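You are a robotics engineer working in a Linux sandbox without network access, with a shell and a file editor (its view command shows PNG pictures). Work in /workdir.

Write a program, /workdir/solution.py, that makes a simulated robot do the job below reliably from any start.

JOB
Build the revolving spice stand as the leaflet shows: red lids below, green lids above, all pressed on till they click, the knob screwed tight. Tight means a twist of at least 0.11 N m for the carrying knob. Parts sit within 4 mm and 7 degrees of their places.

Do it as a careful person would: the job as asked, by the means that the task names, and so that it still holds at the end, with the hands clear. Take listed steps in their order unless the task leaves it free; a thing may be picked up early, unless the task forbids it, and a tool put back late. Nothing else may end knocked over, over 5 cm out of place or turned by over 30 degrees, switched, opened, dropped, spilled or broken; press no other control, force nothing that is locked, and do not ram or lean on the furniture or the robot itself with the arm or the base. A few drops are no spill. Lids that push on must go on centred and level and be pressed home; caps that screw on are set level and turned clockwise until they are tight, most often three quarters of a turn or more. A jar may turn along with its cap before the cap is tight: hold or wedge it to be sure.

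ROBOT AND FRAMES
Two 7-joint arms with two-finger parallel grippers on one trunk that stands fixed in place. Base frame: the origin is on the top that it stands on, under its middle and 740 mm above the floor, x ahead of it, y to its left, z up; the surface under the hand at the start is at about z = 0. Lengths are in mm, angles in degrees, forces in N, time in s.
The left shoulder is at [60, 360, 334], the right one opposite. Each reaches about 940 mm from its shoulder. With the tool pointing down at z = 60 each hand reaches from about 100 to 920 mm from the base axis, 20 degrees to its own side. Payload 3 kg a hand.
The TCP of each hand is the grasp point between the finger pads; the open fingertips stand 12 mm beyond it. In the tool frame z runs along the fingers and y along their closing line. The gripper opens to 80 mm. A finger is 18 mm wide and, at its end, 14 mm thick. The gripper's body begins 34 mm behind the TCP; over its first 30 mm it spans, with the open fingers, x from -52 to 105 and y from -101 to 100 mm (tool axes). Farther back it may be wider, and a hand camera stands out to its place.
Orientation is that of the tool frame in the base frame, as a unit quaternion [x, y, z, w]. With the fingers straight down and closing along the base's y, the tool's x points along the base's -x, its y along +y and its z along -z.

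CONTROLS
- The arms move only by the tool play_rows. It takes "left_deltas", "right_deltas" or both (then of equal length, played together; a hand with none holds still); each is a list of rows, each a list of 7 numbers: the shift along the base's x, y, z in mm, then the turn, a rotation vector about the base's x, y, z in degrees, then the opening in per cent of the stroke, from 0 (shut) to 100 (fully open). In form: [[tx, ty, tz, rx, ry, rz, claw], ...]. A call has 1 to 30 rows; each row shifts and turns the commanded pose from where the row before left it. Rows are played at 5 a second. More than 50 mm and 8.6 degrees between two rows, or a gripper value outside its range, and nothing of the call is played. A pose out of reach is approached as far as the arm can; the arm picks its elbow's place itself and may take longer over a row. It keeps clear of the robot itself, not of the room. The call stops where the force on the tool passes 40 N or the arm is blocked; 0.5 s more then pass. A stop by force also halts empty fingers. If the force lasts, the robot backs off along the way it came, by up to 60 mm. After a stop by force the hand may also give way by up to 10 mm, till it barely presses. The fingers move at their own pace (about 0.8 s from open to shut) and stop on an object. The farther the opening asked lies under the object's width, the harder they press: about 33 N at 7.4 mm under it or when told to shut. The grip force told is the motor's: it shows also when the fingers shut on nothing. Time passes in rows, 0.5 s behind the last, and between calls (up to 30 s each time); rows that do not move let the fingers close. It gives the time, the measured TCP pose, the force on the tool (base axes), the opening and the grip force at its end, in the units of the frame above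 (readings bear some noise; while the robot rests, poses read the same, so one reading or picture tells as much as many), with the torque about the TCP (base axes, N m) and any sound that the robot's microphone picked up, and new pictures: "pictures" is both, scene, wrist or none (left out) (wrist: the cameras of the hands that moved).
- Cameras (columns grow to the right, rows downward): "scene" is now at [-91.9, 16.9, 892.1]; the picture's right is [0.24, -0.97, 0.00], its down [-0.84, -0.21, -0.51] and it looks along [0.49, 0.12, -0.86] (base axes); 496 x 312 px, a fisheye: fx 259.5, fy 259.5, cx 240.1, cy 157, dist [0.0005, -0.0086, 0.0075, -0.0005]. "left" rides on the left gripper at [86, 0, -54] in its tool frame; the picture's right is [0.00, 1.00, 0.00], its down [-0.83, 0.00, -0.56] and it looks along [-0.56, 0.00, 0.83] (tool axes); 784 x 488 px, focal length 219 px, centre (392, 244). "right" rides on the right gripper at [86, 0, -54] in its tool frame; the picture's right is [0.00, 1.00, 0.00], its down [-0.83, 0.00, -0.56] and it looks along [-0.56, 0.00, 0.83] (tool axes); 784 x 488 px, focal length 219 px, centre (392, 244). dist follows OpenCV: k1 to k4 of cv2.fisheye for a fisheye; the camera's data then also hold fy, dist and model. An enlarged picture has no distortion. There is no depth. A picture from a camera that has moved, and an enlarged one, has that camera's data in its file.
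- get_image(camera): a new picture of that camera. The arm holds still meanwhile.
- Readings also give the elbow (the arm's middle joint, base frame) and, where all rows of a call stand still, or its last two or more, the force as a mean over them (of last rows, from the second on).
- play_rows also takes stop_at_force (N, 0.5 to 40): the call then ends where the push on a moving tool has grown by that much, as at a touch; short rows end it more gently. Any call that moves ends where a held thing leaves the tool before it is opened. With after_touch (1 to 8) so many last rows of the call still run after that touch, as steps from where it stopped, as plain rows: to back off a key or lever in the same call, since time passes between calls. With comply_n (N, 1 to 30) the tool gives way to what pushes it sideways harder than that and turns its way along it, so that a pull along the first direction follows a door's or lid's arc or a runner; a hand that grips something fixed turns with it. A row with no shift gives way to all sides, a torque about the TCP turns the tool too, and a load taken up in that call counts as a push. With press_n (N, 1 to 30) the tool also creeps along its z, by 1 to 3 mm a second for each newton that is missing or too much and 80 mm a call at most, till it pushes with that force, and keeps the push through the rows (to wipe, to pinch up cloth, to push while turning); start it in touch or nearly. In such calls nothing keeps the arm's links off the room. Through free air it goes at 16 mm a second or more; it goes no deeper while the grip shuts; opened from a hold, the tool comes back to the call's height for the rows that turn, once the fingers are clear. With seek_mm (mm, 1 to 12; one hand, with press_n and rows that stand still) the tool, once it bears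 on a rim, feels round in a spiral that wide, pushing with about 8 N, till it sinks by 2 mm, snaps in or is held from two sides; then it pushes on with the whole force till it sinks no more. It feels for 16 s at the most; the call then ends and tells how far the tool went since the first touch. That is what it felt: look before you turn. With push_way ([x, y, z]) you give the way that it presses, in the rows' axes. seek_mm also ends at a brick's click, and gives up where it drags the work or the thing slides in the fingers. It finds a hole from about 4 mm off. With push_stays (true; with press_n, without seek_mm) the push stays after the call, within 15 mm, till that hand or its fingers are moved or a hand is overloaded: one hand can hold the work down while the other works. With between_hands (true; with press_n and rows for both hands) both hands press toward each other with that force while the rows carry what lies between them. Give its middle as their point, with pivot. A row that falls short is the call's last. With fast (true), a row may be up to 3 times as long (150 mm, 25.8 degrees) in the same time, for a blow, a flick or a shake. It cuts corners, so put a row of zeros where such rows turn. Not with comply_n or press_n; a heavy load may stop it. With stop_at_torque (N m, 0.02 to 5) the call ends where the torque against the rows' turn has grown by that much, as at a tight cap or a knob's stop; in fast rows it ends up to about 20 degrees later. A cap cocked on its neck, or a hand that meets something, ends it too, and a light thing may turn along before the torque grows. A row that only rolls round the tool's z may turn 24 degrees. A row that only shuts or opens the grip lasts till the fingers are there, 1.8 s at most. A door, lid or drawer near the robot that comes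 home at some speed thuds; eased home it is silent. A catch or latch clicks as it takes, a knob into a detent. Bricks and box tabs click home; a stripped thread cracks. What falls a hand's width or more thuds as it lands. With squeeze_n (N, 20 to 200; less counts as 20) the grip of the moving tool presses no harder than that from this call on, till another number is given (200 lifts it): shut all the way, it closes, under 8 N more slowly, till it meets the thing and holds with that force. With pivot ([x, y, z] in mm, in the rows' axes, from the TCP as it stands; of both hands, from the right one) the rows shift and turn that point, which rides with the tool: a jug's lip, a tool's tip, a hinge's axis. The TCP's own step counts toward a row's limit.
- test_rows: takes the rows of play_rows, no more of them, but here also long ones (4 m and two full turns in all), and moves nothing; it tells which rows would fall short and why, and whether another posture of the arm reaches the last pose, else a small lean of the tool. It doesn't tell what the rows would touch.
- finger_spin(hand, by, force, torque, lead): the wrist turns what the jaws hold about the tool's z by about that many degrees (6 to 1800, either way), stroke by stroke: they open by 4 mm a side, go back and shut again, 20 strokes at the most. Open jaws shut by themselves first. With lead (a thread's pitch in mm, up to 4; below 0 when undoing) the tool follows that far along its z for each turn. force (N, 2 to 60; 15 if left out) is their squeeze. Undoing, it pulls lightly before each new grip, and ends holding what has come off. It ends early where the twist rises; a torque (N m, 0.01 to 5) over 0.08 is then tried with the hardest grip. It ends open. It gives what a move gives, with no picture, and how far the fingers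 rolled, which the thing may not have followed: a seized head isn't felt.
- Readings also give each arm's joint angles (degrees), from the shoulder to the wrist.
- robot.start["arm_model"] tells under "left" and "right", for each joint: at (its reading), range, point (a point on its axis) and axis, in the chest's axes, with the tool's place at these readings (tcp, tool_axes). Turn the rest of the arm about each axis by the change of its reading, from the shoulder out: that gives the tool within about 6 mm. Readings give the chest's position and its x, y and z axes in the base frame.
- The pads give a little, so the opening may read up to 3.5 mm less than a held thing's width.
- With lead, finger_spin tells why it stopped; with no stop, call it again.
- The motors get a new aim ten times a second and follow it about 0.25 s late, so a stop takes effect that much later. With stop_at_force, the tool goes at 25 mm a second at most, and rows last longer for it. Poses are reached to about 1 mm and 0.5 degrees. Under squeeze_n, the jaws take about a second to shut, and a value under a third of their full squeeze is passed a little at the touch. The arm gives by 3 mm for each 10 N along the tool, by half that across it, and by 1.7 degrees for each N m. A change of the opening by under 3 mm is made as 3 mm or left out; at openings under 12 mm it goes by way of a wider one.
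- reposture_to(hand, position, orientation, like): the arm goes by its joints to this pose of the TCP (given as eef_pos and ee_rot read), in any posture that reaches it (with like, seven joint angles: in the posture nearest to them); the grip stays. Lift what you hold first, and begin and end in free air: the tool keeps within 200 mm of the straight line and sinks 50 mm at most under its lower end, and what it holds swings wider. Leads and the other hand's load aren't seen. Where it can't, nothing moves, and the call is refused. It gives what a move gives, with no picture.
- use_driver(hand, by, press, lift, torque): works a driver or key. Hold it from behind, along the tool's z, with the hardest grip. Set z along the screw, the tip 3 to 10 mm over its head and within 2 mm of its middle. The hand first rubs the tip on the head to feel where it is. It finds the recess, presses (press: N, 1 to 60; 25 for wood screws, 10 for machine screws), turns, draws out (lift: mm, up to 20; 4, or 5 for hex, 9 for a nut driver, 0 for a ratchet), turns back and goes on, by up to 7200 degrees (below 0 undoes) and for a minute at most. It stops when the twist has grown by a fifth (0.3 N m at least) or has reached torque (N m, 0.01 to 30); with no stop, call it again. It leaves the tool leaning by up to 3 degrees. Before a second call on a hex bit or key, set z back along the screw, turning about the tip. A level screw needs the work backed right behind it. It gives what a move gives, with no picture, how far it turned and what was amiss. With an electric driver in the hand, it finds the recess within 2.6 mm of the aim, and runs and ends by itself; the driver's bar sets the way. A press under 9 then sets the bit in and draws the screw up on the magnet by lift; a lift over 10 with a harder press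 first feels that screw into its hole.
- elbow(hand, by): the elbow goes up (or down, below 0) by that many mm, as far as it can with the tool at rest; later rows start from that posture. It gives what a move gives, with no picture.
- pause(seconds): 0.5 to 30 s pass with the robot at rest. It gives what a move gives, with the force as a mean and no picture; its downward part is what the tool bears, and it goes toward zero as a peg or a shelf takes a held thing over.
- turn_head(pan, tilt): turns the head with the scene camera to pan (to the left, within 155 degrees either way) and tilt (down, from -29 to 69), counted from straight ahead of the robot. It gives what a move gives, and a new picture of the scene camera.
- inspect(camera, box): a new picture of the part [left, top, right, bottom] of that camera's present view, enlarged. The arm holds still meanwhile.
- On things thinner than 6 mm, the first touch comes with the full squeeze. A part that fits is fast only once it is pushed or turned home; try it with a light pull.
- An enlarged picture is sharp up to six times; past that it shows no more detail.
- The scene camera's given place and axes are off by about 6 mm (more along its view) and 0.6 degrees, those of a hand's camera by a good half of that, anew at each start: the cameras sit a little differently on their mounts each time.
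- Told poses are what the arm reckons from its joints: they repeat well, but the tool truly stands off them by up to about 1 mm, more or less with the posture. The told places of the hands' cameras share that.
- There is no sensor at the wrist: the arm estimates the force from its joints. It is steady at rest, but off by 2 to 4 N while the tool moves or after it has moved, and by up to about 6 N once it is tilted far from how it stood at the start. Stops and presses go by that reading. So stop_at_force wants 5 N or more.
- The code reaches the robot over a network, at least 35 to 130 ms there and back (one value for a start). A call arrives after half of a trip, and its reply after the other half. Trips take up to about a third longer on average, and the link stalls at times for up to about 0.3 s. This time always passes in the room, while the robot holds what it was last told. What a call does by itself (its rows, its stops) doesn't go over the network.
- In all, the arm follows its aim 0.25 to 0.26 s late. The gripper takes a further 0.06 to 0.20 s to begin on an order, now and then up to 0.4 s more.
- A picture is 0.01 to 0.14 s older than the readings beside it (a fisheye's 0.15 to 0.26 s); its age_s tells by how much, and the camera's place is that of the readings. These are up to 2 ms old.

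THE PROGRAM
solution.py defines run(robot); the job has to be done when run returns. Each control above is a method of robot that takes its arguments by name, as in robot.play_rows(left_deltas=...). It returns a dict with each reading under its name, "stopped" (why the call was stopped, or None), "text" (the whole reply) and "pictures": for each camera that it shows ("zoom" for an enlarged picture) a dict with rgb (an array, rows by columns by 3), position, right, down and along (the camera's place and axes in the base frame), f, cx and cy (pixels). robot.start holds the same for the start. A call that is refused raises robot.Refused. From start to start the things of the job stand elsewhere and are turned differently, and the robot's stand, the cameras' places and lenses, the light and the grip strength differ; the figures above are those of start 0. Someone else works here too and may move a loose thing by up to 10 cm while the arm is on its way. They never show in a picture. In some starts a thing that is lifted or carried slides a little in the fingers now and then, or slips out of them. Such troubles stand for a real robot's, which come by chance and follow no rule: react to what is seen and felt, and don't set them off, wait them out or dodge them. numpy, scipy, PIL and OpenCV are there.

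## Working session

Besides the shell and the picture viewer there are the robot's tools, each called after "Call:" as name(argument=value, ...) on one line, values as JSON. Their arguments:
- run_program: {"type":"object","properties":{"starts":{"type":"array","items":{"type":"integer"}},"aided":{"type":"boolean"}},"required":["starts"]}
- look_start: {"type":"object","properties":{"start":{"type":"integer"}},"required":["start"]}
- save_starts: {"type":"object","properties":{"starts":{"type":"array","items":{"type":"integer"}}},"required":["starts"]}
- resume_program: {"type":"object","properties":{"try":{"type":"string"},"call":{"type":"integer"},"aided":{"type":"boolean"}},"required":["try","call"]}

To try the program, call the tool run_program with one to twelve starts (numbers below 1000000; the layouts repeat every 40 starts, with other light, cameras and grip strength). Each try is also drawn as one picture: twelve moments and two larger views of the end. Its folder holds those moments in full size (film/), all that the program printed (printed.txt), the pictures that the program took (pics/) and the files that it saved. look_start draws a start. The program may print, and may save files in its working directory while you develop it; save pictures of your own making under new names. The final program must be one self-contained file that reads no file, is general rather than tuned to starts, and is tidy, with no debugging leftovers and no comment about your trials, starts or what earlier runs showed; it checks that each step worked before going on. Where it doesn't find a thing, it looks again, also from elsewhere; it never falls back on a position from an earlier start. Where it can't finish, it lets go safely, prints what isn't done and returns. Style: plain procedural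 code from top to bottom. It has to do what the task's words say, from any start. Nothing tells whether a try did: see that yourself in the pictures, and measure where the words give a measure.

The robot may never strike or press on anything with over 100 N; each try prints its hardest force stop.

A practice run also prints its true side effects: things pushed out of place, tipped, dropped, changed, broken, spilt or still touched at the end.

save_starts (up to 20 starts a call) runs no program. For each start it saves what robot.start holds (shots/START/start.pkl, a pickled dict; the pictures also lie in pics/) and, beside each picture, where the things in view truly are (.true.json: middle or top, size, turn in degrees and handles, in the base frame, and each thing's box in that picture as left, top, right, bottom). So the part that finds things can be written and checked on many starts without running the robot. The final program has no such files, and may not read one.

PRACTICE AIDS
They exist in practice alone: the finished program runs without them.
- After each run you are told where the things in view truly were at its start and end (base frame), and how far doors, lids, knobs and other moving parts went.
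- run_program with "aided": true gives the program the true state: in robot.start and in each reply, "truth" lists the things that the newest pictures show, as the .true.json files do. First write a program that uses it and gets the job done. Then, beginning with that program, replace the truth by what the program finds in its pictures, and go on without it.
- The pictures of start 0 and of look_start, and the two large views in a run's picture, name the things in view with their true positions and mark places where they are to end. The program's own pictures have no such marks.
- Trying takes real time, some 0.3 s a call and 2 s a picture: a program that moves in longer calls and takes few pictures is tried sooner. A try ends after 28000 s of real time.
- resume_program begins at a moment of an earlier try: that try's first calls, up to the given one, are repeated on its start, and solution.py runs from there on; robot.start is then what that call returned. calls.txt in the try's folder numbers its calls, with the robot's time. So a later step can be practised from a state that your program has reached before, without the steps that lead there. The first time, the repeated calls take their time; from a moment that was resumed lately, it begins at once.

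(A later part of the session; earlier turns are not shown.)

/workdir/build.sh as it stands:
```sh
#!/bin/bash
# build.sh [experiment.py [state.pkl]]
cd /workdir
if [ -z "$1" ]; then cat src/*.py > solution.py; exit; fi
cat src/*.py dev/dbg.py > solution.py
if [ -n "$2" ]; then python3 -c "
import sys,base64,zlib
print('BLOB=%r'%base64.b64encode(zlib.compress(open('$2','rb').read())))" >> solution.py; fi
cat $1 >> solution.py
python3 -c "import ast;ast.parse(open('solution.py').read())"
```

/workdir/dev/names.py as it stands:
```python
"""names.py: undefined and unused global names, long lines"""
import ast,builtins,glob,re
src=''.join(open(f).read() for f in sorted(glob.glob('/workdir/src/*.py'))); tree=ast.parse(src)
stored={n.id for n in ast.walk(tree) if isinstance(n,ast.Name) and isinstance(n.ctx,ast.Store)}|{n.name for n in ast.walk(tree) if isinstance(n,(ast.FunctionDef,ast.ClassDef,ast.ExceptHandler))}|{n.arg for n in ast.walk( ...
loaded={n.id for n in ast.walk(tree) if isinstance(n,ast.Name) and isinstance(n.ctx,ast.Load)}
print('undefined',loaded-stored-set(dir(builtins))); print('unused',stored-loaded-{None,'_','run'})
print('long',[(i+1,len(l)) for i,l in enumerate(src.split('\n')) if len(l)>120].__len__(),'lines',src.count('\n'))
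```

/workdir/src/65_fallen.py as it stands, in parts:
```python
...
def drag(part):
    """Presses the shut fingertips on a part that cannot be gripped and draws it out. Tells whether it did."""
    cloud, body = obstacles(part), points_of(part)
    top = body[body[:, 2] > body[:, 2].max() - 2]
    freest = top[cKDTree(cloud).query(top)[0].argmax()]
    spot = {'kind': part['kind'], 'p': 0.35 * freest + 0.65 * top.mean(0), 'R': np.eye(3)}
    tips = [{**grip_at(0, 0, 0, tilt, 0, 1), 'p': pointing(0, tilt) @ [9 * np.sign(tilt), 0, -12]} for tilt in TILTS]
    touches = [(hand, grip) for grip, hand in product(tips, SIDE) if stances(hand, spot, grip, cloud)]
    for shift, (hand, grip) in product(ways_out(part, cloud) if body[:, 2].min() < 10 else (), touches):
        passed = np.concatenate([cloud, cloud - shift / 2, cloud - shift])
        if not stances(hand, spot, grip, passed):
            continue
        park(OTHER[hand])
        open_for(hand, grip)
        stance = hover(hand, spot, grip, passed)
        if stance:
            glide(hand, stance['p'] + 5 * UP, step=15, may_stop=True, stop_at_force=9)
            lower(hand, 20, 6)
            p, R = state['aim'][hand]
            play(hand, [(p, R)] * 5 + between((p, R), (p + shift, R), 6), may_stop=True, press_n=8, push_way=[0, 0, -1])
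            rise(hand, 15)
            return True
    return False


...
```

```bash
cd /workdir && cat dev/x_drag.py dev/t.sh dev/row.py dev/res.sh; cat dev/dbg.py | head -120; ls -d run*/043* */043* 2>/dev/null | head
```

```text
def run(robot):
    global TILTS
    begin(robot); look_over(); all_tilts=TILTS
    lids=[p for p in state['loose'] if p['kind'].endswith('lid')]; knob=[p for p in state['loose'] if p['kind']=='knob']
    lids.sort(key=lambda p:apart(p['p'],MIDDLE))
    for part,tilt in ((lids[0],-30),(lids[1],46),(knob[0],-30),(lids[2],54),(lids[3],-15)):
        TILTS=(tilt,); m=middle_of(part); want=ways_out(part,obstacles(part))[:1]
        try: ok=drag(part)
        except Failed as e: ok=e
        TILTS=all_tilts
        free_hands(); hand=overlook(m*[1,1,0]); seen=recognise(hand,part['kind'],m*[1,1,0]+(want[0] if want else 0)*0.8)
        print(part['kind'],tilt,ok,'best shift',[w.round() for w in want],'moved',(middle_of(seen)-m).round(),'%.2f'%seen['match'])
        part.update(seen)
#!/bin/bash
# t.sh run pattern
d=/workdir/runs/$1
grep -E "${2:-.}" $d/trace.txt | sed -E 's/ +/ /g; s/\[ /[/g; s/ \]/]/g; s/ moved/ mv/; s/the force on the tool changed.*got/TOUCH/; s/play_rows //; s/ match//' | cut -c1-${W:-150}
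import sys
from PIL import Image
H=int(sys.argv[1]); ims=[]
for a in sys.argv[2:]:
    if '_' in a: run=a; continue
    i=Image.open('/workdir/runs/%s/fit_%03d.jpg'%(run,int(a))); ims.append(i.resize((int(i.width*H/i.height),H)))
im=Image.new('RGB',(sum(i.width for i in ims),H)); x=0
for i in ims: im.paste(i,(x,0)); x+=i.width
im.save('/workdir/tmp/a.png')
#!/bin/bash
# res.sh [extra.py] run/state.pkl ... : solution that goes on from whichever saved state fits the resumed moment
cd /workdir
X=dev/none.py; if [[ $1 == *.py ]]; then X=$1; shift; fi
cat src/*.py dev/dbg.py > solution.py
python3 - "$@" >> solution.py <<'P'
import sys,base64,zlib,pickle
b=[]
for a in sys.argv[1:]:
    raw=open('/workdir/runs/'+a,'rb').read(); now=pickle.loads(raw)[0]['_now']
    b.append((list(now['left_eef_pos'])+list(now['right_eef_pos']),base64.b64encode(zlib.compress(raw))))
print('BLOBS=%r'%b)
print('''
def begin(robot):
    here=np.array(list(robot.start['left_eef_pos'])+list(robot.start['right_eef_pos']))
    d,blob=min((np.linalg.norm(here-p),blob) for p,blob in BLOBS)
    if d<8: load_state(robot,blob); state['quiet']=True
    else: print('NO STATE FITS',d)
''')
P
cat $X >> solution.py
python3 -c "import ast;ast.parse(open('solution.py').read())"
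# ---- development only
import pickle as _pk, time as _tm, os as _os
np.set_printoptions(linewidth=220,suppress=True,precision=2)
_n={'call':0,'fit':0}
def log(*a):
    with open('trace.txt','a') as f: print('[%d t=%.0f]'%(_n['call'],state['now'].get('t',0) if 'now' in state else 0),*a,file=f)
_call=call
def call(control,**k):
    _n['call']+=1
    try: r=_call(control,**k)
    except Exception as e:
        log('REFUSED',control,e); raise
    extra=[l for l in r['text'].split('\n') if not l.startswith(('stops so far','hardest press','left_','right_','chest','head','t:','every row','left joints','right joints')) and 'times; it has' not in l and l.strip()]
    opts={a:b for a,b in k.items() if not a.endswith('deltas') and a not in('like','orientation','position','box','camera','hand')}
    h=k.get('hand') or ('left' if 'left_deltas' in k else 'right')
    if control not in('inspect','get_image') and (extra or opts or r.get('stopped')):
        log(control,h,opts,'p',r.get(h+'_eef_pos'),'F',r.get(h+'_ft_force'),'T',r.get(h+'_ft_torque'),'open',r.get(h+'_opening'),'|',' / '.join(extra)[:420])
    return r
_fit=fit
def fit(picture,part,freedom,search,turns=None,frame=np.eye(3)):
    s=_fit(picture,part,freedom,search,turns,frame); _n['fit']+=1
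    im=np.clip((np.exp(picture['log'])-8),0,255); im=np.clip(im*(130/im.mean()),0,255).astype(np.uint8)[...,::-1].copy()
    for u,v in outline(picture,part['kind'],s['p'],s['R'])[1][::2]:
        if abs(u)<3000 and abs(v)<3000: cv2.circle(im,(int(u*16),int(v*16)),16,(255,0,255),-1,cv2.LINE_AA,4)
    im=im[::-1,::-1].copy(); cv2.putText(im,'%d %s %.2f'%(_n['fit'],part['kind'],s['match']),(5,25),0,.8,(0,255,255),2)
    cv2.imwrite('fit_%03d.jpg'%_n['fit'],im,[1,85])
    _pk.dump(({**picture,'log':None,'rgb':cv2.imencode('.png',np.rint(np.exp(picture['log'])-8).astype(np.uint8))[1]},{k:v for k,v in part.items() if k in('kind','p','R')},freedom,search,turns,frame),open('fit_%03d.pkl'%_n['fit'],'wb'))
    log('fit',_n['fit'],part['kind'],'match %.2f'%s['match'],'p',s['p'],'moved',(s['p']-part['p'])@frame,'turn',turn_of(s['R']@part['R'].T)@frame)
    return s
_read=read_table
def read_table(pictures,*a):
    _pk.dump(([{**p,'log':None,'rgb':cv2.imencode('.png',np.rint(np.exp(p['log'])-8).astype(np.uint8))[1]} for p in pictures],[{k:v for k,v in b.items() if k in('kind','p','R')} for b in state['built']]),open('survey_%d.pkl'%state['surveys'],'wb'))
    return _read(pictures,*a)
_stock=take_stock
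def take_stock(shots,kinds):
    state['quiet']=True
    _stock(shots,kinds); state['quiet']=len(kinds)<2
    log('survey',len(shots),'walls',np.array(state['walls']),'axis',state['axis'][:2],'n',len(state['loose'])+len(state['built']),'; '.join('%s %d %d%s %.2f'%(p['kind'][:3],*p['p'][:2],' LI'[attitude(p)].strip(),p['match']) for p in state['loose'] if attitude(p) or p['match']<.7))
def save_state(name):
    keep={k:v for k,v in state.items() if k not in('robot','now','views')}
    keep['_now']={k:v for k,v in state['now'].items() if k.startswith(('left_','right_'))}
    for p in keep['loose']+keep['built']+[l for l in keep['load'].values() if l]: p.pop('picture',None)
    _pk.dump((keep,_n),open(name+'.pkl','wb')); log('SAVED',name)
def load_state(robot,blob):
    import base64,zlib
    keep,n=_pk.loads(zlib.decompress(base64.b64decode(blob))); keep.pop('_now',0); state.update(keep,robot=robot,now=dict(robot.start)); _n.update(n)
def _failed(self,*a):
    Exception.__init__(self,*a); log('FAILED',*a); save_state('failed_%d'%_n['call'])
Failed.__init__=_failed
_pick=pick
def pick(hand,part,grip):
    log('PICK',part['kind'],hand,part['p'],'tilt',grip['tilt'],'cpu %.0f'%_tm.process_time()); return _pick(hand,part,grip)
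_lower=lower
def lower(hand,by,*a):
    r=_lower(hand,by,*a); c=carried(hand)
    if c: log('LOWER',c['kind'],'by %.0f'%by,a,'rel',c['p']-state['axis'],'stopped' in r,'lag %.1f'%(pose(hand)[0][2]-state['aim'][hand][0][2]))
    return r
_said=set()
_call2=call
def call(control,**k):
    r=_call2(control,**k)
    _n['truth']=r.get('truth') or _n.get('truth')
    for t in r.get('truth') or []:
        if state.get('quiet',True) or not any(w in t['name'] for w in('jar','spacer','foot','knob')): continue
        c=np.array(t['centre']); mine=state['loose']+state['built']+[x for x in map(carried,SIDE) if x]+([renewed(state['pending'])] if state['pending'] else [])
        d=min(np.linalg.norm(m['p']+m['R'][:,2]*(81 if m['kind']=='foot' else HEIGHT[m['kind']]/2)-c) for m in mine)
        key=(t['name'],*np.round(c/10))
        if (d>12 or (t.get('tilt',0)>10 and 'knob' not in t['name'] and c[2]<40)) and key not in _said:
            _said.add(key); log('TRUTH unmatched',t['name'],c,'tilt',t.get('tilt'),'d %.0f'%d,'hands',pose('left')[0].round(),pose('right')[0].round())
    return r
_confirm=confirm
def confirm(hand,goal):
    _confirm(hand,goal); log('BUILT',goal['kind'],goal['tier'],goal['cup']); save_state('s%d'%_n['call'])
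_likeliest=likeliest
def likeliest(pictures,kind,base):
    f=_likeliest(pictures,kind,base)
    _pk.dump(([{**p,'log':None,'shades':None,'rgb':cv2.imencode('.png',np.rint(np.exp(p['log'])-8).astype(np.uint8))[1]} for p in pictures],base,kind,state['built'],state['loose'],_n.get('truth'),f),open('stray_%04d.pkl'%_n['call'],'wb'))
    log('SEARCH',kind,'on',base['kind'],base['p'].round(),len(pictures),'->',vs_truth(f)); return f
def vs_truth(f):
    m=middle_of(f); ts=[t for t in _n.get('truth') or [] if f['kind'].split()[-1] in t['name'] and not(f['kind']=='jar' and 'lid' in t['name'])]
    t=min(ts,key=lambda t:np.linalg.norm(m-t['centre']),default=None)
    return 'match %.2f at %s tilt %d'%(f.get('match',0),m.round(),lean(f['R'][:,2]))+(' err %s true tilt %s'%((m-t['centre']).round(),t.get('tilt')) if t else '')
_refine=refine
def refine(hand,part):
    _refine(hand,part); log('REFINED',vs_truth(part))
_rescue=rescue
def rescue(part):
    t=_tm.process_time(); r=_rescue(part); log('RESCUE',part['kind'],r,'cpu %.0f'%(_tm.process_time()-t)); return r
runs/043_start42
runs/043_start42
runs/043_start47
runs/043_start47
```

```bash
cd /workdir && cat runs/043_start47/printed.txt | cut -c1-200 | head -20; ls runs/043_start47 | head -5; ls runs/043_start47/film; sed -n 180,192p runs/043_start47/calls.txt | cut -c1-250
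```

```text
red lid -30 True best shift [array([-8., 44.,  0.])] moved [-6. 39.  0.] 0.96
red lid 46 True best shift [array([ 69., -58.,   0.])] moved [ 39. -21.  14.] 0.02
knob -30 True best shift [array([ 34., -29.,   0.])] moved [ 14. -18.  -1.] 0.66
green lid 54 True best shift [array([ 8., 44.,  0.])] moved [ 4. 22. -0.] 0.93
red lid -15 True best shift [array([-23., -39.,   0.])] moved [-19. -32.  -0.] 0.84
calls.txt
film
film.png
fit_001.jpg
fit_001.pkl
00_0s.png
01_19s.png
02_45s.png
03_65s.png
04_83s.png
05_101s.png
06_134s.png
07_159s.png
08_187s.png
09_220s.png
10_280s.png
11_311s.png
180 223.1 s play_rows
181 223.1 s test_rows
182 225.3 s play_rows
183 225.3 s inspect
184 227.2 s test_rows
185 233.8 s play_rows
186 234.7 s play_rows
187 238.1 s play_rows
188 239.1 s play_rows
189 241.7 s play_rows
190 242.5 s play_rows
191 243.2 s play_rows
192 244.6 s play_rows
```

```bash
cd /workdir && cat > solution.py <<'E'
def run(robot):
    robot.get_image(camera='scene'); robot.get_image(camera='left')
    print(robot.start['left_joint angles'], robot.start['left_elbow'], robot.start['text'][:600])
E
```

```text
(no output)
```

Call:
resume_program(try="043_start47", call=189, aided=true)

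```text
start 47: the program ran to its end; ended at 242 s after 2 calls; force stops 1, the hardest at 40 N; side effects: spice knob is still touched; picture: runs/044_start47/film.png
truly, at the start (base frame, mm): spice stand foot middle [397.0, 173.0, 81.0], turned -103.0 degrees; jar carousel middle [485.0, 360.0, 15.0], turned -90.0 degrees; spice jar middle [373.0, 534.0, 34.0], turned -59.0 degrees; spice jar middle [310.0, 636.0, 34.0], turned -63.0 degrees; spice jar middle [529.0, 647.0, 34.0], turned 74.0 degrees; jar carousel middle [520.0, -41.0, 15.0], turned -100.0 degrees; spice jar middle [69.0, 94.0, 34.0], turned -168.0 degrees; spice jar middle [158.0, -93.0, 34.0], turned 79.0 degrees; spice jar middle [551.0, 97.0, 34.0], turned -14.0 degrees; spice jar middle [499.0, -224.0, 34.0], turned -131.0 degrees; spacer tube middle [541.0, 188.0, 35.0], turned 65.0 degrees; jar lid middle [264.0, 189.0, 9.0], turned -43.0 degrees; jar lid middle [240.0, -51.0, 9.0], turned 25.0 degrees; jar lid middle [487.0, 530.0, 9.0], turned 26.0 degrees; jar lid middle [364.0, -32.0, 9.0], turned -13.0 degrees; jar lid middle [407.0, -316.0, 9.0], turned -118.0 degrees
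truly, at the end (base frame, mm): spice stand foot middle [397.0, 173.0, 81.0], turned -103.0 degrees; jar carousel middle [485.0, 360.0, 15.0], turned -90.0 degrees; spice jar middle [373.0, 534.0, 34.0], turned -59.0 degrees; spice jar middle [188.0, 460.0, 34.0], turned -167.0 degrees; spice jar middle [310.0, 636.0, 34.0], turned -63.0 degrees; spice jar middle [529.0, 647.0, 34.0], turned 74.0 degrees; jar carousel middle [520.0, -41.0, 15.0], turned -100.0 degrees; spice jar middle [69.0, 94.0, 34.0], turned -168.0 degrees; spice jar middle [158.0, -93.0, 34.0], turned 79.0 degrees; spice jar middle [551.0, 97.0, 34.0], turned -14.0 degrees; spice jar middle [499.0, -224.0, 34.0], turned -131.0 degrees; spacer tube middle [541.0, 188.0, 35.0], turned 65.0 degrees; jar lid middle [264.0, 189.0, 9.0], turned -43.0 degrees; jar lid middle [240.0, -51.0, 9.0], turned 25.0 degrees; jar lid middle [487.0, 530.0, 9.0], turned 26.0 degrees; jar lid middle [358.0, 7.0, 9.0], turned -13.0 degrees
[71.4, 12.1, -5.5, 155.3, 16.7, 42.9, -174.8] [113.7, 224.0, 626.0] t: 241.7
left_eef_pos: [161.7, 91.3, 46.7]
left_ee_rot: [0.891, -0.37, -0.242, -0.101]
left_ft_force: [-1.0, 0.0, 1.6]
left_ft_torque: [-0.11, -0.16, -0.1]
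left_opening: 1.5
left_grip_force: 0.1
left_joint angles: [71.4, 12.1, -5.5, 155.3, 16.7, 42.9, -174.8]
left_elbow: [113.7, 224.0, 626.0]
right_eef_pos: [472.3, -359.8, 783.2]
right_ee_rot: [-0.369, 0.893, -0.1, 0.238]
right_ft_force: [0.1, 0.7, -0.2]
right_ft_torque: [-0.05, -0.22, 0.2]
right_opening: 80.0
right_grip_force: 0.1
right_joint angles: [0.6, -25.0, -0.3, 85.1, -0.4, 90.0, -44.7]
right_elbow: [0.9, -360.9, 655.0]
left joints all
```

```bash
cd /workdir && ls runs/044_start47/pics; python3 -c "
from PIL import Image
import glob
f=sorted(glob.glob('runs/044_start47/pics/*.png'));print(f)
a=Image.open([x for x in f if 'scene' in x][-1]).resize((776,488));b=Image.open([x for x in f if 'left' in x][-1])
im=Image.new('RGB',(1560,488));im.paste(a,(0,0));im.paste(b,(776,0));im.save('tmp/a.png')"
```

```text
221_scene.json
221_scene.png
222_left.json
222_left.png
['runs/044_start47/pics/221_scene.png', 'runs/044_start47/pics/222_left.png']
```

View /workdir/tmp/a.png

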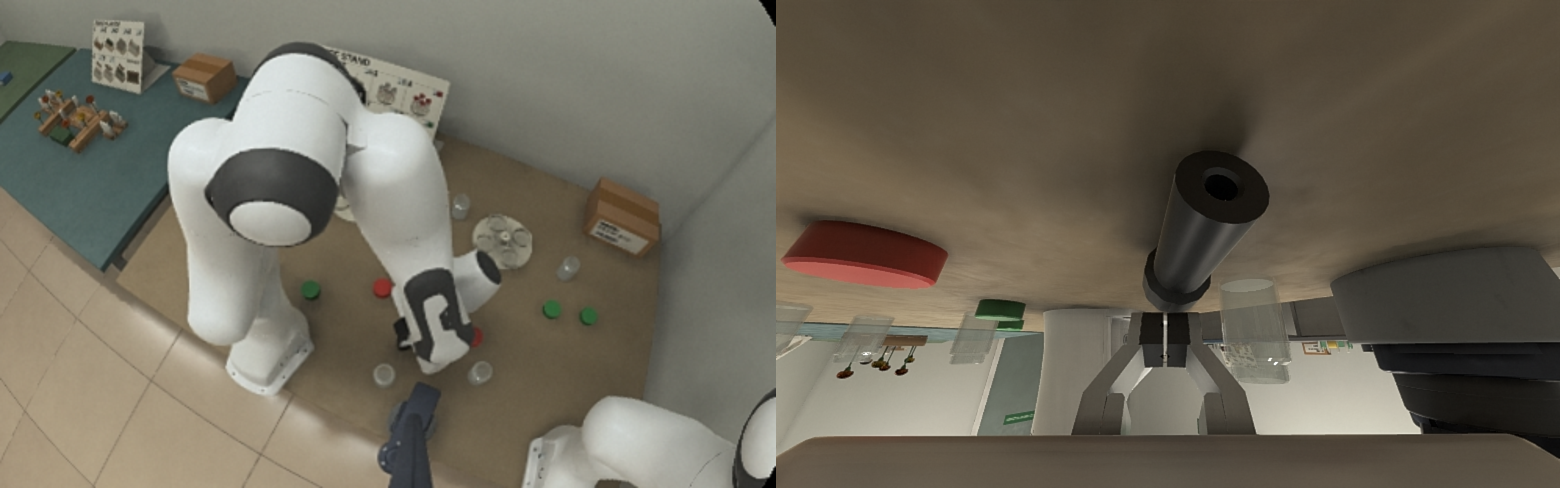

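```bash
cd /workdir && cp -r src src_bak7 && cd dev && python3 - <<'E'
from sub import sub
import inspect
print(inspect.getsource(sub))
E
cd /workdir && sed -i 's/\[9 \* np.sign(tilt), 0, -12\]} for tilt in TILTS\]/[9 * np.sign(tilt), 0, -12]}\n            for tilt in TILTS[:5]]/' src/65_fallen.py && grep -n -A1 'tips = \[' src/65_fallen.py && ./build.sh dev/none.py && python3 dev/names.py; cat dev/sum.py; ls runs | awk -F_start '{print $2}' | sort -n | uniq | tr '\n' ' '
```

```text
def sub(f,a,b):
    s=open('/workdir/src/'+f).read(); assert s.count(a)==1,(f,a,s.count(a)); open('/workdir/src/'+f,'w').write(s.replace(a,b))

150:    tips = [{**grip_at(0, 0, 0, tilt, 0, 1), 'p': pointing(0, tilt) @ [9 * np.sign(tilt), 0, -12]}
151-            for tilt in TILTS[:5]]
undefined set()
unused set()
long 9 lines 1794
#!/usr/bin/env python3
"""sum.py 'run glob': troubles in short"""
import sys,glob,re
for d in sorted(sum([glob.glob('/workdir/runs/'+a) for a in sys.argv[1:]],[])):
    L=[re.sub(r' +',' ',l.strip()).replace('[ ','[').replace(' ]',']') for l in open(d+'/trace.txt')]
    print('==',d.split('/')[-1],'built',sum('BUILT' in l for l in L)); last=None; out=[]; truth=None; after=False
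    for l in L:
        n=re.match(r'\[(\d+)',l); n=n[1] if n else '?'
        if 'PICK' in l: last=l.split('PICK ')[1].split(' cpu')[0]
        if 'TRUTH' in l: truth=l.split('unmatched ')[1].split(' d ')[0]
        if 'FAILED' in l:
            m=l.split('FAILED ')[1].replace('the ','').replace(' hand lost its load',' LOST')
            out.append('%s %s%s'%(n,m,' <'+last+'>' if 'purpose' not in m and last else '')); after=True; last=None
        if ' survey ' in l and after:
            out[-1]+=' | truth %s | n %s'%(truth,l.split(' n ')[1]); after=False; truth=None
    prev=None
    for o in out:
        key=re.sub(r'[-\d.]+','',o.split('|')[0])
        if key!=prev or 'LOST' in o: print('  ',o[:230])
        prev=key
 0 1 2 3 4 5 6 7 8 9 10 11 12 13 14 15 16 17 18 19 42 44 45 46 47 50 53 55 57 58 
```

Call:
run_program(starts=[80,81,83,88,89,91,92,94,96,98], aided=true)

```text
start 80: the program ran to its end; ended at 1312 s after 917 calls; force stops 0; side effects: none; picture: runs/045_start80/film.png
truly, at the start (base frame, mm): spice stand foot middle [355.0, 66.0, 81.0], turned -66.0 degrees; jar carousel middle [489.0, 263.0, 15.0], turned -88.0 degrees; spice jar middle [515.0, 131.0, 34.0], turned 132.0 degrees; spice jar middle [495.0, 471.0, 34.0], turned -15.0 degrees; spice jar middle [347.0, 480.0, 34.0], turned -37.0 degrees; spice jar middle [542.0, 401.0, 34.0], turned -83.0 degrees; jar carousel middle [642.0, -35.0, 15.0], turned -114.0 degrees; spice jar middle [383.0, -358.0, 34.0], turned 92.0 degrees; spice jar middle [408.0, -486.0, 34.0], turned 41.0 degrees; spice jar middle [453.0, -314.0, 34.0], turned -92.0 degrees; spice jar middle [232.0, -266.0, 34.0], turned -19.0 degrees; spacer tube middle [390.0, 408.0, 35.0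], turned 180.0 degrees; jar lid middle [308.0, -102.0, 9.0], turned -1.0 degrees; jar lid middle [211.0, -16.0, 9.0], turned -125.0 degrees; jar lid middle [237.0, 455.0, 9.0], turned -36.0 degrees; jar lid middle [477.0, -88.0, 9.0], turned -137.0 degrees
truly, at the end (base frame, mm): spice stand foot middle [355.0, 66.0, 81.0], turned -66.0 degrees; jar carousel middle [355.0, 67.0, 135.0], turned -74.0 degrees; spice jar middle [329.0, 19.0, 158.0], turned -41.0 degrees; spice jar middle [307.0, 93.0, 158.0], turned 128.0 degrees; spice jar middle [328.0, 19.0, 58.0], turned -144.0 degrees; jar carousel middle [354.0, 67.0, 35.0], turned -74.0 degrees; spice jar middle [400.0, 41.0, 58.0], turned -15.0 degrees; spice jar middle [402.0, 41.0, 158.0], turned 131.0 degrees; spice jar middle [306.0, 93.0, 58.0], turned 40.0 degrees; spice jar middle [381.0, 114.0, 158.0], turned 13.0 degrees; jar lid middle [328.0, 19.0, 91.0], turned -156.0 degrees; jar lid middle [400.0, 41.0, 91.0], turned -143.0 degrees; jar lid middle [402.0, 41.0, 191.0], turned -48.0 degrees; jar lid middle [381.0, 114.0, 191.0], turned 51.0 degrees; jar lid middle [307.0, 93.0, 191.0], turned 155.0 degrees; jar lid middle [329.0, 19.0, 191.0], turned -43.0 degrees
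Looking again: the jar is not where it was.
Looking again: the left hand lost its load.
The stand is built and its knob is tight.

start 81: the program ran to its end; ended at 1144 s after 931 calls; force stops 0; side effects: none; picture: runs/045_start81/film.png
truly, at the start (base frame, mm): spice stand foot middle [383.0, -38.0, 81.0], turned -88.0 degrees; jar carousel middle [466.0, 173.0, 15.0], turned -163.0 degrees; spice jar middle [455.0, 478.0, 34.0], turned -141.0 degrees; spice jar middle [487.0, 375.0, 34.0], turned 30.0 degrees; spice jar middle [219.0, 269.0, 34.0], turned -89.0 degrees; spice jar middle [190.0, 342.0, 34.0], turned -80.0 degrees; jar carousel middle [490.0, -215.0, 15.0], turned -90.0 degrees; spice jar middle [380.0, -352.0, 34.0], turned 7.0 degrees; spice jar middle [356.0, -163.0, 34.0], turned 64.0 degrees; spice jar middle [595.0, -357.0, 34.0], turned 48.0 degrees; spacer tube middle [502.0, -22.0, 35.0], turned -154.0 degrees; jar lid middle [323.0, -254.0, 9.0], turned -174.0 degrees; jar lid middle [607.0, -59.0, 9.0], turned -162.0 degrees; jar lid middle [354.0, 371.0, 9.0], turned 11.0 degrees; jar lid middle [286.0, 134.0, 9.0], turned -146.0 degrees; jar lid middle [305.0, -437.0, 9.0], turned -73.0 degrees
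truly, at the end (base frame, mm): jar carousel middle [382.0, -38.0, 135.0], turned -144.0 degrees; spice jar middle [435.0, -46.0, 158.0], turned -151.0 degrees; spice jar middle [372.0, -91.0, 58.0], turned -55.0 degrees; spice jar middle [390.0, 15.0, 158.0], turned 22.0 degrees; spice jar middle [329.0, -29.0, 158.0], turned 46.0 degrees; jar carousel middle [382.0, -38.0, 35.0], turned -55.0 degrees; spice jar middle [374.0, -92.0, 158.0], turned -163.0 degrees; spice jar middle [392.0, 15.0, 58.0], turned 54.0 degrees; spice jar middle [329.0, -29.0, 58.0], turned -22.0 degrees; spice jar middle [436.0, -48.0, 58.0], turned 21.0 degrees; jar lid middle [329.0, -29.0, 91.0], turned 129.0 degrees; jar lid middle [372.0, -91.0, 91.0], turned -18.0 degrees; jar lid middle [374.0, -92.0, 191.0], turned 23.0 degrees; jar lid middle [390.0, 15.0, 191.0], turned 178.0 degrees; jar lid middle [329.0, -29.0, 191.0], turned -4.0 degrees; jar lid middle [435.0, -46.0, 191.0], turned 29.0 degrees
Looking again: the jar is not where it was.
Planning anew: the left hand finds no way to the jar.
Planning anew: the left hand finds no way to the jar.
Planning anew: the left hand finds no way to the jar.
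The stand is built and its knob is tight.

start 83: the program ran to its end; ended at 1265 s after 845 calls; force stops 0; side effects: none; picture: runs/045_start83/film.png
truly, at the start (base frame, mm): spice stand foot middle [348.0, 84.0, 81.0], turned -89.0 degrees; jar carousel middle [485.0, 260.0, 15.0], turned -90.0 degrees; spice jar middle [402.0, 433.0, 34.0], turned -11.0 degrees; spice jar middle [537.0, 392.0, 34.0], turned 14.0 degrees; spice jar middle [485.0, 465.0, 34.0], turned 154.0 degrees; jar carousel middle [613.0, -6.0, 15.0], turned -98.0 degrees; spice jar middle [339.0, -34.0, 34.0], turned 133.0 degrees; spice jar middle [582.0, -296.0, 34.0], turned -110.0 degrees; spice jar middle [460.0, -122.0, 34.0], turned -33.0 degrees; spice jar middle [122.0, -174.0, 34.0], turned -36.0 degrees; jar lid middle [234.0, 216.0, 9.0], turned -151.0 degrees; jar lid middle [259.0, -201.0, 9.0], turned 50.0 degrees; jar lid middle [469.0, 571.0, 9.0], turned -113.0 degrees; jar lid middle [273.0, -294.0, 9.0], turned -158.0 degrees; jar lid middle [171.0, 29.0, 9.0], turned 75.0 degrees; jar lid middle [232.0, 350.0, 9.0], turned -163.0 degrees
truly, at the end (base frame, mm): spice stand foot middle [348.0, 84.0, 81.0], turned -89.0 degrees; jar carousel middle [348.0, 84.0, 135.0], turned -74.0 degrees; spice jar middle [374.0, 131.0, 158.0], turned -72.0 degrees; spice jar middle [395.0, 58.0, 158.0], turned -29.0 degrees; spice jar middle [321.0, 37.0, 158.0], turned 36.0 degrees; spice jar middle [393.0, 56.0, 58.0], turned -43.0 degrees; jar carousel middle [347.0, 84.0, 35.0], turned -77.0 degrees; spice jar middle [319.0, 39.0, 58.0], turned 148.0 degrees; spice jar middle [375.0, 131.0, 58.0], turned -38.0 degrees; spice jar middle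 [300.0, 114.0, 58.0], turned 71.0 degrees; spice jar middle [301.0, 111.0, 158.0], turned 158.0 degrees; spacer tube middle [348.0, 84.0, 85.0], turned 43.0 degrees; jar lid middle [375.0, 131.0, 91.0], turned 132.0 degrees; jar lid middle [300.0, 114.0, 91.0], turned 5.0 degrees; jar lid middle [319.0, 39.0, 91.0], turned 169.0 degrees; jar lid middle [393.0, 56.0, 91.0], turned -114.0 degrees
Looking again: the jar is not where it was.
The stand is built and its knob is tight.

start 88: the program ran to its end; ended at 759 s after 625 calls; force stops 0; side effects: none; picture: runs/045_start88/film.png
truly, at the start (base frame, mm): spice stand foot middle [309.0, -16.0, 81.0], turned -177.0 degrees; jar carousel middle [497.0, 267.0, 15.0], turned -178.0 degrees; spice jar middle [362.0, 474.0, 34.0], turned -158.0 degrees; spice jar middle [538.0, 413.0, 34.0], turned 54.0 degrees; spice jar middle [272.0, 529.0, 34.0], turned -150.0 degrees; spice jar middle [420.0, 575.0, 34.0], turned 4.0 degrees; jar carousel middle [492.0, -133.0, 15.0], turned -90.0 degrees; spice jar middle [273.0, -166.0, 34.0], turned -65.0 degrees; spice jar middle [632.0, -139.0, 34.0], turned -145.0 degrees; spice jar middle [386.0, -398.0, 34.0], turned -166.0 degrees; spice jar middle [479.0, -390.0, 34.0], turned 125.0 degrees; spacer tube middle [116.0, -151.0, 35.0], turned 79.0 degrees; jar lid middle [481.0, 3.0, 9.0], turned -31.0 degrees; jar lid middle [128.0, -46.0, 9.0], turned -116.0 degrees; jar lid middle [346.0, 282.0, 9.0], turned -60.0 degrees; jar lid middle [241.0, -347.0, 9.0], turned 58.0 degrees
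truly, at the end (base frame, mm): spice stand foot middle [322.0, -78.0, 81.0], turned -176.0 degrees; jar carousel middle [322.0, -78.0, 39.0], turned 75.0 degrees; spice jar middle [362.0, 474.0, 34.0], turned -158.0 degrees; spice jar middle [538.0, 413.0, 34.0], turned 54.0 degrees; spice jar middle [272.0, 529.0, 34.0], turned -150.0 degrees; spice jar middle [420.0, 575.0, 34.0], turned 4.0 degrees; jar carousel middle [439.0, -147.0, 21.0], turned 139.0 degrees; spice jar middle [678.0, -312.0, 22.0], turned 143.0 degrees; spice jar middle [632.0, -139.0, 34.0], turned -145.0 degrees; spice jar middle [386.0, -398.0, 34.0], turned -166.0 degrees; spice jar middle [479.0, -390.0, 34.0], turned 125.0 degrees; spacer tube middle [116.0, -151.0, 35.0], turned 79.0 degrees; jar lid middle [481.0, 3.0, 9.0], turned -31.0 degrees; jar lid middle [128.0, -46.0, 9.0], turned -116.0 degrees; jar lid middle [346.0, 282.0, 9.0], turned -60.0 degrees; jar lid middle [241.0, -347.0, 9.0], turned 58.0 degrees
Looking again: the stand is not where it was.
Looking again: the stand is not where it was.
Looking again: the stand is not to be seen.
Looking again: the stand is not to be seen.
Looking again: the stand is not to be seen.
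Looking again: the stand is not to be seen.
Looking again: the stand is not to be seen.
Looking again: the stand is not to be seen.
Not done: carousel, jar, jar, jar, jar, red lid, red lid, red lid, red lid, spacer, carousel, jar, jar, jar, jar, green lid, green lid, green lid, green lid, knob.

start 89: the program ran to its end; ended at 1381 s after 1023 calls; force stops 0; side effects: none; picture: runs/045_start89/film.png
truly, at the start (base frame, mm): spice stand foot middle [370.0, -114.0, 81.0], turned -106.0 degrees; jar carousel middle [486.0, 92.0, 15.0], turned -92.0 degrees; spice jar middle [466.0, 397.0, 34.0], turned 85.0 degrees; spice jar middle [361.0, 364.0, 34.0], turned 57.0 degrees; spice jar middle [237.0, 199.0, 34.0], turned 54.0 degrees; spice jar middle [340.0, 196.0, 34.0], turned 141.0 degrees; jar carousel middle [676.0, -222.0, 15.0], turned -77.0 degrees; spice jar middle [480.0, -377.0, 34.0], turned 148.0 degrees; spice jar middle [652.0, -433.0, 34.0], turned 30.0 degrees; spice jar middle [540.0, -452.0, 34.0], turned 30.0 degrees; spice jar middle [209.0, -387.0, 34.0], turned 94.0 degrees; spacer tube middle [90.0, -151.0, 35.0], turned 78.0 degrees; jar lid middle [539.0, -51.0, 9.0], turned -19.0 degrees; jar lid middle [529.0, -129.0, 9.0], turned 115.0 degrees; jar lid middle [203.0, -4.0, 9.0], turned 110.0 degrees; jar lid middle [279.0, -373.0, 9.0], turned -111.0 degrees
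truly, at the end (base frame, mm): spice stand foot middle [370.0, -114.0, 81.0], turned -106.0 degrees; jar carousel middle [370.0, -114.0, 135.0], turned -59.0 degrees; spice jar middle [318.0, -101.0, 58.0], turned -47.0 degrees; spice jar middle [317.0, -101.0, 158.0], turned -50.0 degrees; spice jar middle [382.0, -62.0, 158.0], turned 23.0 degrees; spice jar middle [355.0, -165.0, 58.0], turned 122.0 degrees; jar carousel middle [370.0, -114.0, 35.0], turned 30.0 degrees; spice jar middle [356.0, -165.0, 158.0], turned 178.0 degrees; spice jar middle [421.0, -128.0, 58.0], turned -153.0 degrees; spice jar middle [383.0, -62.0, 58.0], turned 134.0 degrees; spice jar middle [421.0, -128.0, 158.0], turned 63.0 degrees; jar lid middle [383.0, -62.0, 91.0], turned 11.0 degrees; jar lid middle [318.0, -101.0, 91.0], turned 87.0 degrees; jar lid middle [355.0, -165.0, 91.0], turned -155.0 degrees; jar lid middle [356.0, -165.0, 191.0], turned -168.0 degrees; jar lid middle [317.0, -101.0, 191.0], turned 73.0 degrees
Looking again: the carousel is not where it was.
Looking again: the knob has slid in the fingers.
Looking again: the knob has slid in the fingers.
Looking again: the left hand lost its load.
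The stand is built and its knob is tight.

start 91: the program ran to its end; ended at 1277 s after 875 calls; force stops 0; side effects: none; picture: runs/045_start91/film.png
truly, at the start (base frame, mm): spice stand foot middle [386.0, -35.0, 81.0], turned -83.0 degrees; jar carousel middle [436.0, 173.0, 15.0], turned -102.0 degrees; spice jar middle [530.0, -120.0, 34.0], turned 155.0 degrees; spice jar middle [337.0, 418.0, 34.0], turned -70.0 degrees; spice jar middle [528.0, 443.0, 34.0], turned -101.0 degrees; spice jar middle [513.0, 350.0, 34.0], turned 175.0 degrees; jar carousel middle [510.0, -261.0, 15.0], turned -95.0 degrees; spice jar middle [268.0, -509.0, 34.0], turned -39.0 degrees; spice jar middle [363.0, -473.0, 34.0], turned -16.0 degrees; spice jar middle [583.0, -550.0, 34.0], turned -28.0 degrees; spice jar middle [669.0, -375.0, 34.0], turned -27.0 degrees; spacer tube middle [541.0, 34.0, 35.0], turned -133.0 degrees; jar lid middle [217.0, 85.0, 9.0], turned -122.0 degrees; jar lid middle [201.0, -80.0, 9.0], turned 18.0 degrees; jar lid middle [249.0, 162.0, 9.0], turned -70.0 degrees; jar lid middle [227.0, -192.0, 9.0], turned -123.0 degrees
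truly, at the end (base frame, mm): spice stand foot middle [386.0, -35.0, 81.0], turned -83.0 degrees; jar carousel middle [385.0, -35.0, 35.0], turned 33.0 degrees; spice jar middle [333.0, -24.0, 58.0], turned 82.0 degrees; spice jar middle [377.0, -87.0, 158.0], turned -50.0 degrees; spice jar middle [374.0, -88.0, 58.0], turned -147.0 degrees; jar carousel middle [386.0, -35.0, 135.0], turned -54.0 degrees; spice jar middle [438.0, -43.0, 158.0], turned -22.0 degrees; spice jar middle [333.0, -26.0, 158.0], turned 125.0 degrees; spice jar middle [394.0, 18.0, 158.0], turned 68.0 degrees; spice jar middle [438.0, -46.0, 58.0], turned 33.0 degrees; jar lid middle [374.0, -88.0, 91.0], turned -68.0 degrees; jar lid middle [377.0, -87.0, 191.0], turned -18.0 degrees; jar lid middle [438.0, -43.0, 191.0], turned 58.0 degrees; jar lid middle [333.0, -26.0, 191.0], turned -46.0 degrees; jar lid middle [394.0, 18.0, 191.0], turned -16.0 degrees; carrying knob middle [386.0, -35.0, 189.0], turned -7.0 degrees
Looking again: the jar is not where it was.
Looking again: the knob has slid in the fingers.
The stand is built and its knob is tight.

start 92: the program ran to its end; ended at 1051 s after 741 calls; force stops 0; side effects: none; picture: runs/045_start92/film.png
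truly, at the start (base frame, mm): spice stand foot middle [335.0, -25.0, 81.0], turned -99.0 degrees; jar carousel middle [438.0, 165.0, 15.0], turned -98.0 degrees; spice jar middle [374.0, 355.0, 34.0], turned 112.0 degrees; spice jar middle [282.0, 333.0, 34.0], turned 128.0 degrees; spice jar middle [217.0, 141.0, 34.0], turned -84.0 degrees; spice jar middle [191.0, 260.0, 34.0], turned -174.0 degrees; jar carousel middle [430.0, -224.0, 15.0], turned -84.0 degrees; spice jar middle [328.0, -529.0, 34.0], turned -139.0 degrees; spice jar middle [434.0, -481.0, 34.0], turned 11.0 degrees; spice jar middle [447.0, -372.0, 34.0], turned 170.0 degrees; spice jar middle [238.0, -363.0, 34.0], turned 170.0 degrees; spacer tube middle [469.0, -49.0, 35.0], turned 111.0 degrees; jar lid middle [112.0, 131.0, 9.0], turned 139.0 degrees; jar lid middle [188.0, -283.0, 9.0], turned -75.0 degrees; jar lid middle [137.0, -129.0, 9.0], turned 11.0 degrees; jar lid middle [552.0, -62.0, 9.0], turned -86.0 degrees
truly, at the end (base frame, mm): spice stand foot middle [335.0, -25.0, 81.0], turned -99.0 degrees; jar carousel middle [334.0, -25.0, 135.0], turned -87.0 degrees; spice jar middle [299.0, -66.0, 58.0], turned 160.0 degrees; spice jar middle [371.0, 13.0, 58.0], turned 101.0 degrees; spice jar middle [374.0, -62.0, 58.0], turned 144.0 degrees; spice jar middle [375.0, -60.0, 158.0], turned 174.0 degrees; jar carousel middle [335.0, -26.0, 35.0], turned -178.0 degrees; spice jar middle [295.0, 11.0, 158.0], turned 13.0 degrees; spice jar middle [370.0, 15.0, 158.0], turned 61.0 degrees; spice jar middle [296.0, 11.0, 58.0], turned -158.0 degrees; spice jar middle [299.0, -65.0, 158.0], turned 24.0 degrees; spacer tube middle [335.0, -26.0, 85.0], turned 175.0 degrees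; jar lid middle [371.0, 13.0, 91.0], turned 171.0 degrees; jar lid middle [296.0, 11.0, 91.0], turned 136.0 degrees; jar lid middle [374.0, -62.0, 91.0], turned -60.0 degrees; jar lid middle [299.0, -66.0, 91.0], turned 142.0 degrees
Planning anew: the left hand finds no way to the red lid.
The stand is built and its knob is tight.

start 94: the program ran to its end; ended at 1221 s after 849 calls; force stops 0; side effects: none; picture: runs/045_start94/film.png
truly, at the start (base frame, mm): spice stand foot middle [468.0, 85.0, 81.0], turned -88.0 degrees; jar carousel middle [477.0, 259.0, 15.0], turned -88.0 degrees; spice jar middle [116.0, 154.0, 34.0], turned -173.0 degrees; spice jar middle [261.0, 294.0, 34.0], turned -1.0 degrees; spice jar middle [393.0, 514.0, 34.0], turned -48.0 degrees; jar carousel middle [532.0, -116.0, 15.0], turned -62.0 degrees; spice jar middle [643.0, -302.0, 34.0], turned -1.0 degrees; spice jar middle [557.0, -323.0, 34.0], turned 180.0 degrees; spice jar middle [373.0, -212.0, 34.0], turned 63.0 degrees; spice jar middle [242.0, -279.0, 34.0], turned -93.0 degrees; spacer tube middle [293.0, -164.0, 35.0], turned -134.0 degrees; jar lid middle [337.0, 297.0, 9.0], turned 15.0 degrees; jar lid middle [205.0, 198.0, 9.0], turned 95.0 degrees; jar lid middle [226.0, 77.0, 9.0], turned -128.0 degrees; jar lid middle [169.0, -245.0, 9.0], turned 52.0 degrees; jar lid middle [254.0, -39.0, 9.0], turned 67.0 degrees
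truly, at the end (base frame, mm): spice stand foot middle [468.0, 85.0, 81.0], turned -88.0 degrees; jar carousel middle [468.0, 85.0, 135.0], turned -61.0 degrees; spice jar middle [417.0, 100.0, 158.0], turned -10.0 degrees; spice jar middle [453.0, 34.0, 58.0], turned -61.0 degrees; spice jar middle [519.0, 70.0, 158.0], turned -80.0 degrees; spice jar middle [453.0, 33.0, 158.0], turned -133.0 degrees; jar carousel middle [468.0, 85.0, 35.0], turned -61.0 degrees; spice jar middle [519.0, 70.0, 58.0], turned 152.0 degrees; spice jar middle [417.0, 100.0, 58.0], turned -29.0 degrees; spice jar middle [483.0, 136.0, 158.0], turned -48.0 degrees; jar lid middle [417.0, 100.0, 91.0], turned -55.0 degrees; jar lid middle [453.0, 34.0, 91.0], turned -54.0 degrees; jar lid middle [519.0, 70.0, 191.0], turned 93.0 degrees; jar lid middle [453.0, 33.0, 191.0], turned 71.0 degrees; jar lid middle [483.0, 136.0, 191.0], turned 151.0 degrees; jar lid middle [417.0, 100.0, 191.0], turned 24.0 degrees
Looking again: the knob has slid in the fingers.
Looking again: the knob has slid in the fingers.
The stand is built and its knob is tight.

start 96: the program ran to its end; ended at 1100 s after 678 calls; force stops 0; side effects: none; picture: runs/045_start96/film.png
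truly, at the start (base frame, mm): spice stand foot middle [385.0, -7.0, 81.0], turned -93.0 degrees; jar carousel middle [485.0, 260.0, 15.0], turned -90.0 degrees; spice jar middle [444.0, 423.0, 34.0], turned -151.0 degrees; spice jar middle [321.0, 521.0, 34.0], turned 95.0 degrees; spice jar middle [374.0, 429.0, 34.0], turned 177.0 degrees; spice jar middle [210.0, 426.0, 34.0], turned -146.0 degrees; jar carousel middle [638.0, -112.0, 15.0], turned 2.0 degrees; spice jar middle [494.0, -172.0, 34.0], turned 21.0 degrees; spice jar middle [452.0, -421.0, 34.0], turned 56.0 degrees; spice jar middle [366.0, -179.0, 34.0], turned 65.0 degrees; spice jar middle [309.0, -429.0, 34.0], turned -40.0 degrees; spacer tube middle [487.0, 126.0, 35.0], turned 12.0 degrees; jar lid middle [157.0, 128.0, 9.0], turned 109.0 degrees; jar lid middle [292.0, -285.0, 9.0], turned 136.0 degrees; jar lid middle [351.0, 235.0, 9.0], turned 128.0 degrees; jar lid middle [273.0, 169.0, 9.0], turned 89.0 degrees
truly, at the end (base frame, mm): spice stand foot middle [385.0, -7.0, 81.0], turned -93.0 degrees; jar carousel middle [385.0, -7.0, 135.0], turned 33.0 degrees; spice jar middle [373.0, -59.0, 58.0], turned 76.0 degrees; spice jar middle [374.0, -59.0, 158.0], turned -23.0 degrees; spice jar middle [396.0, 45.0, 158.0], turned 119.0 degrees; spice jar middle [437.0, -19.0, 158.0], turned -128.0 degrees; jar carousel middle [385.0, -7.0, 35.0], turned 32.0 degrees; spice jar middle [437.0, -20.0, 58.0], turned 96.0 degrees; spice jar middle [397.0, 44.0, 58.0], turned 130.0 degrees; spice jar middle [333.0, 5.0, 58.0], turned 6.0 degrees; spice jar middle [333.0, 4.0, 158.0], turned 52.0 degrees; spacer tube middle [385.0, -7.0, 85.0], turned 13.0 degrees; jar lid middle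 [373.0, -59.0, 91.0], turned -26.0 degrees; jar lid middle [333.0, 5.0, 91.0], turned 93.0 degrees; jar lid middle [397.0, 44.0, 91.0], turned 84.0 degrees; jar lid middle [437.0, -20.0, 91.0], turned -15.0 degrees
The stand is built and its knob is tight.

start 98: the program ran to its end; ended at 1074 s after 668 calls; force stops 0; side effects: none; picture: runs/045_start98/film.png
truly, at the start (base frame, mm): spice stand foot middle [375.0, -123.0, 81.0], turned -83.0 degrees; jar carousel middle [488.0, 70.0, 15.0], turned -95.0 degrees; spice jar middle [354.0, 85.0, 34.0], turned -172.0 degrees; spice jar middle [166.0, 212.0, 34.0], turned 84.0 degrees; spice jar middle [491.0, 327.0, 34.0], turned 158.0 degrees; spice jar middle [349.0, 338.0, 34.0], turned -82.0 degrees; jar carousel middle [592.0, -306.0, 15.0], turned -3.0 degrees; spice jar middle [353.0, -417.0, 34.0], turned 143.0 degrees; spice jar middle [321.0, -613.0, 34.0], turned -171.0 degrees; spice jar middle [535.0, -522.0, 34.0], turned 132.0 degrees; spice jar middle [434.0, -466.0, 34.0], turned -170.0 degrees; spacer tube middle [462.0, -230.0, 35.0], turned -89.0 degrees; jar lid middle [233.0, -91.0, 9.0], turned -23.0 degrees; jar lid middle [523.0, -77.0, 9.0], turned -81.0 degrees; jar lid middle [433.0, 251.0, 9.0], turned -122.0 degrees; jar lid middle [424.0, -559.0, 9.0], turned -76.0 degrees
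truly, at the end (base frame, mm): spice stand foot middle [375.0, -123.0, 81.0], turned -83.0 degrees; jar carousel middle [375.0, -122.0, 35.0], turned 168.0 degrees; spice jar middle [420.0, -93.0, 158.0], turned 117.0 degrees; spice jar middle [405.0, -166.0, 158.0], turned 86.0 degrees; spice jar middle [404.0, -168.0, 58.0], turned 113.0 degrees; spice jar middle [345.0, -77.0, 58.0], turned -48.0 degrees; jar carousel middle [375.0, -122.0, 135.0], turned -11.0 degrees; spice jar middle [331.0, -151.0, 58.0], turned -111.0 degrees; spice jar middle [331.0, -151.0, 158.0], turned -106.0 degrees; spice jar middle [420.0, -93.0, 58.0], turned 161.0 degrees; spice jar middle [345.0, -78.0, 158.0], turned -77.0 degrees; spacer tube middle [375.0, -122.0, 85.0], turned -101.0 degrees; jar lid middle [404.0, -168.0, 91.0], turned -69.0 degrees; jar lid middle [345.0, -77.0, 91.0], turned 102.0 degrees; jar lid middle [420.0, -93.0, 91.0], turned -166.0 degrees; jar lid middle [331.0, -151.0, 91.0], turned -74.0 degrees
The stand is built and its knob is tight.
```

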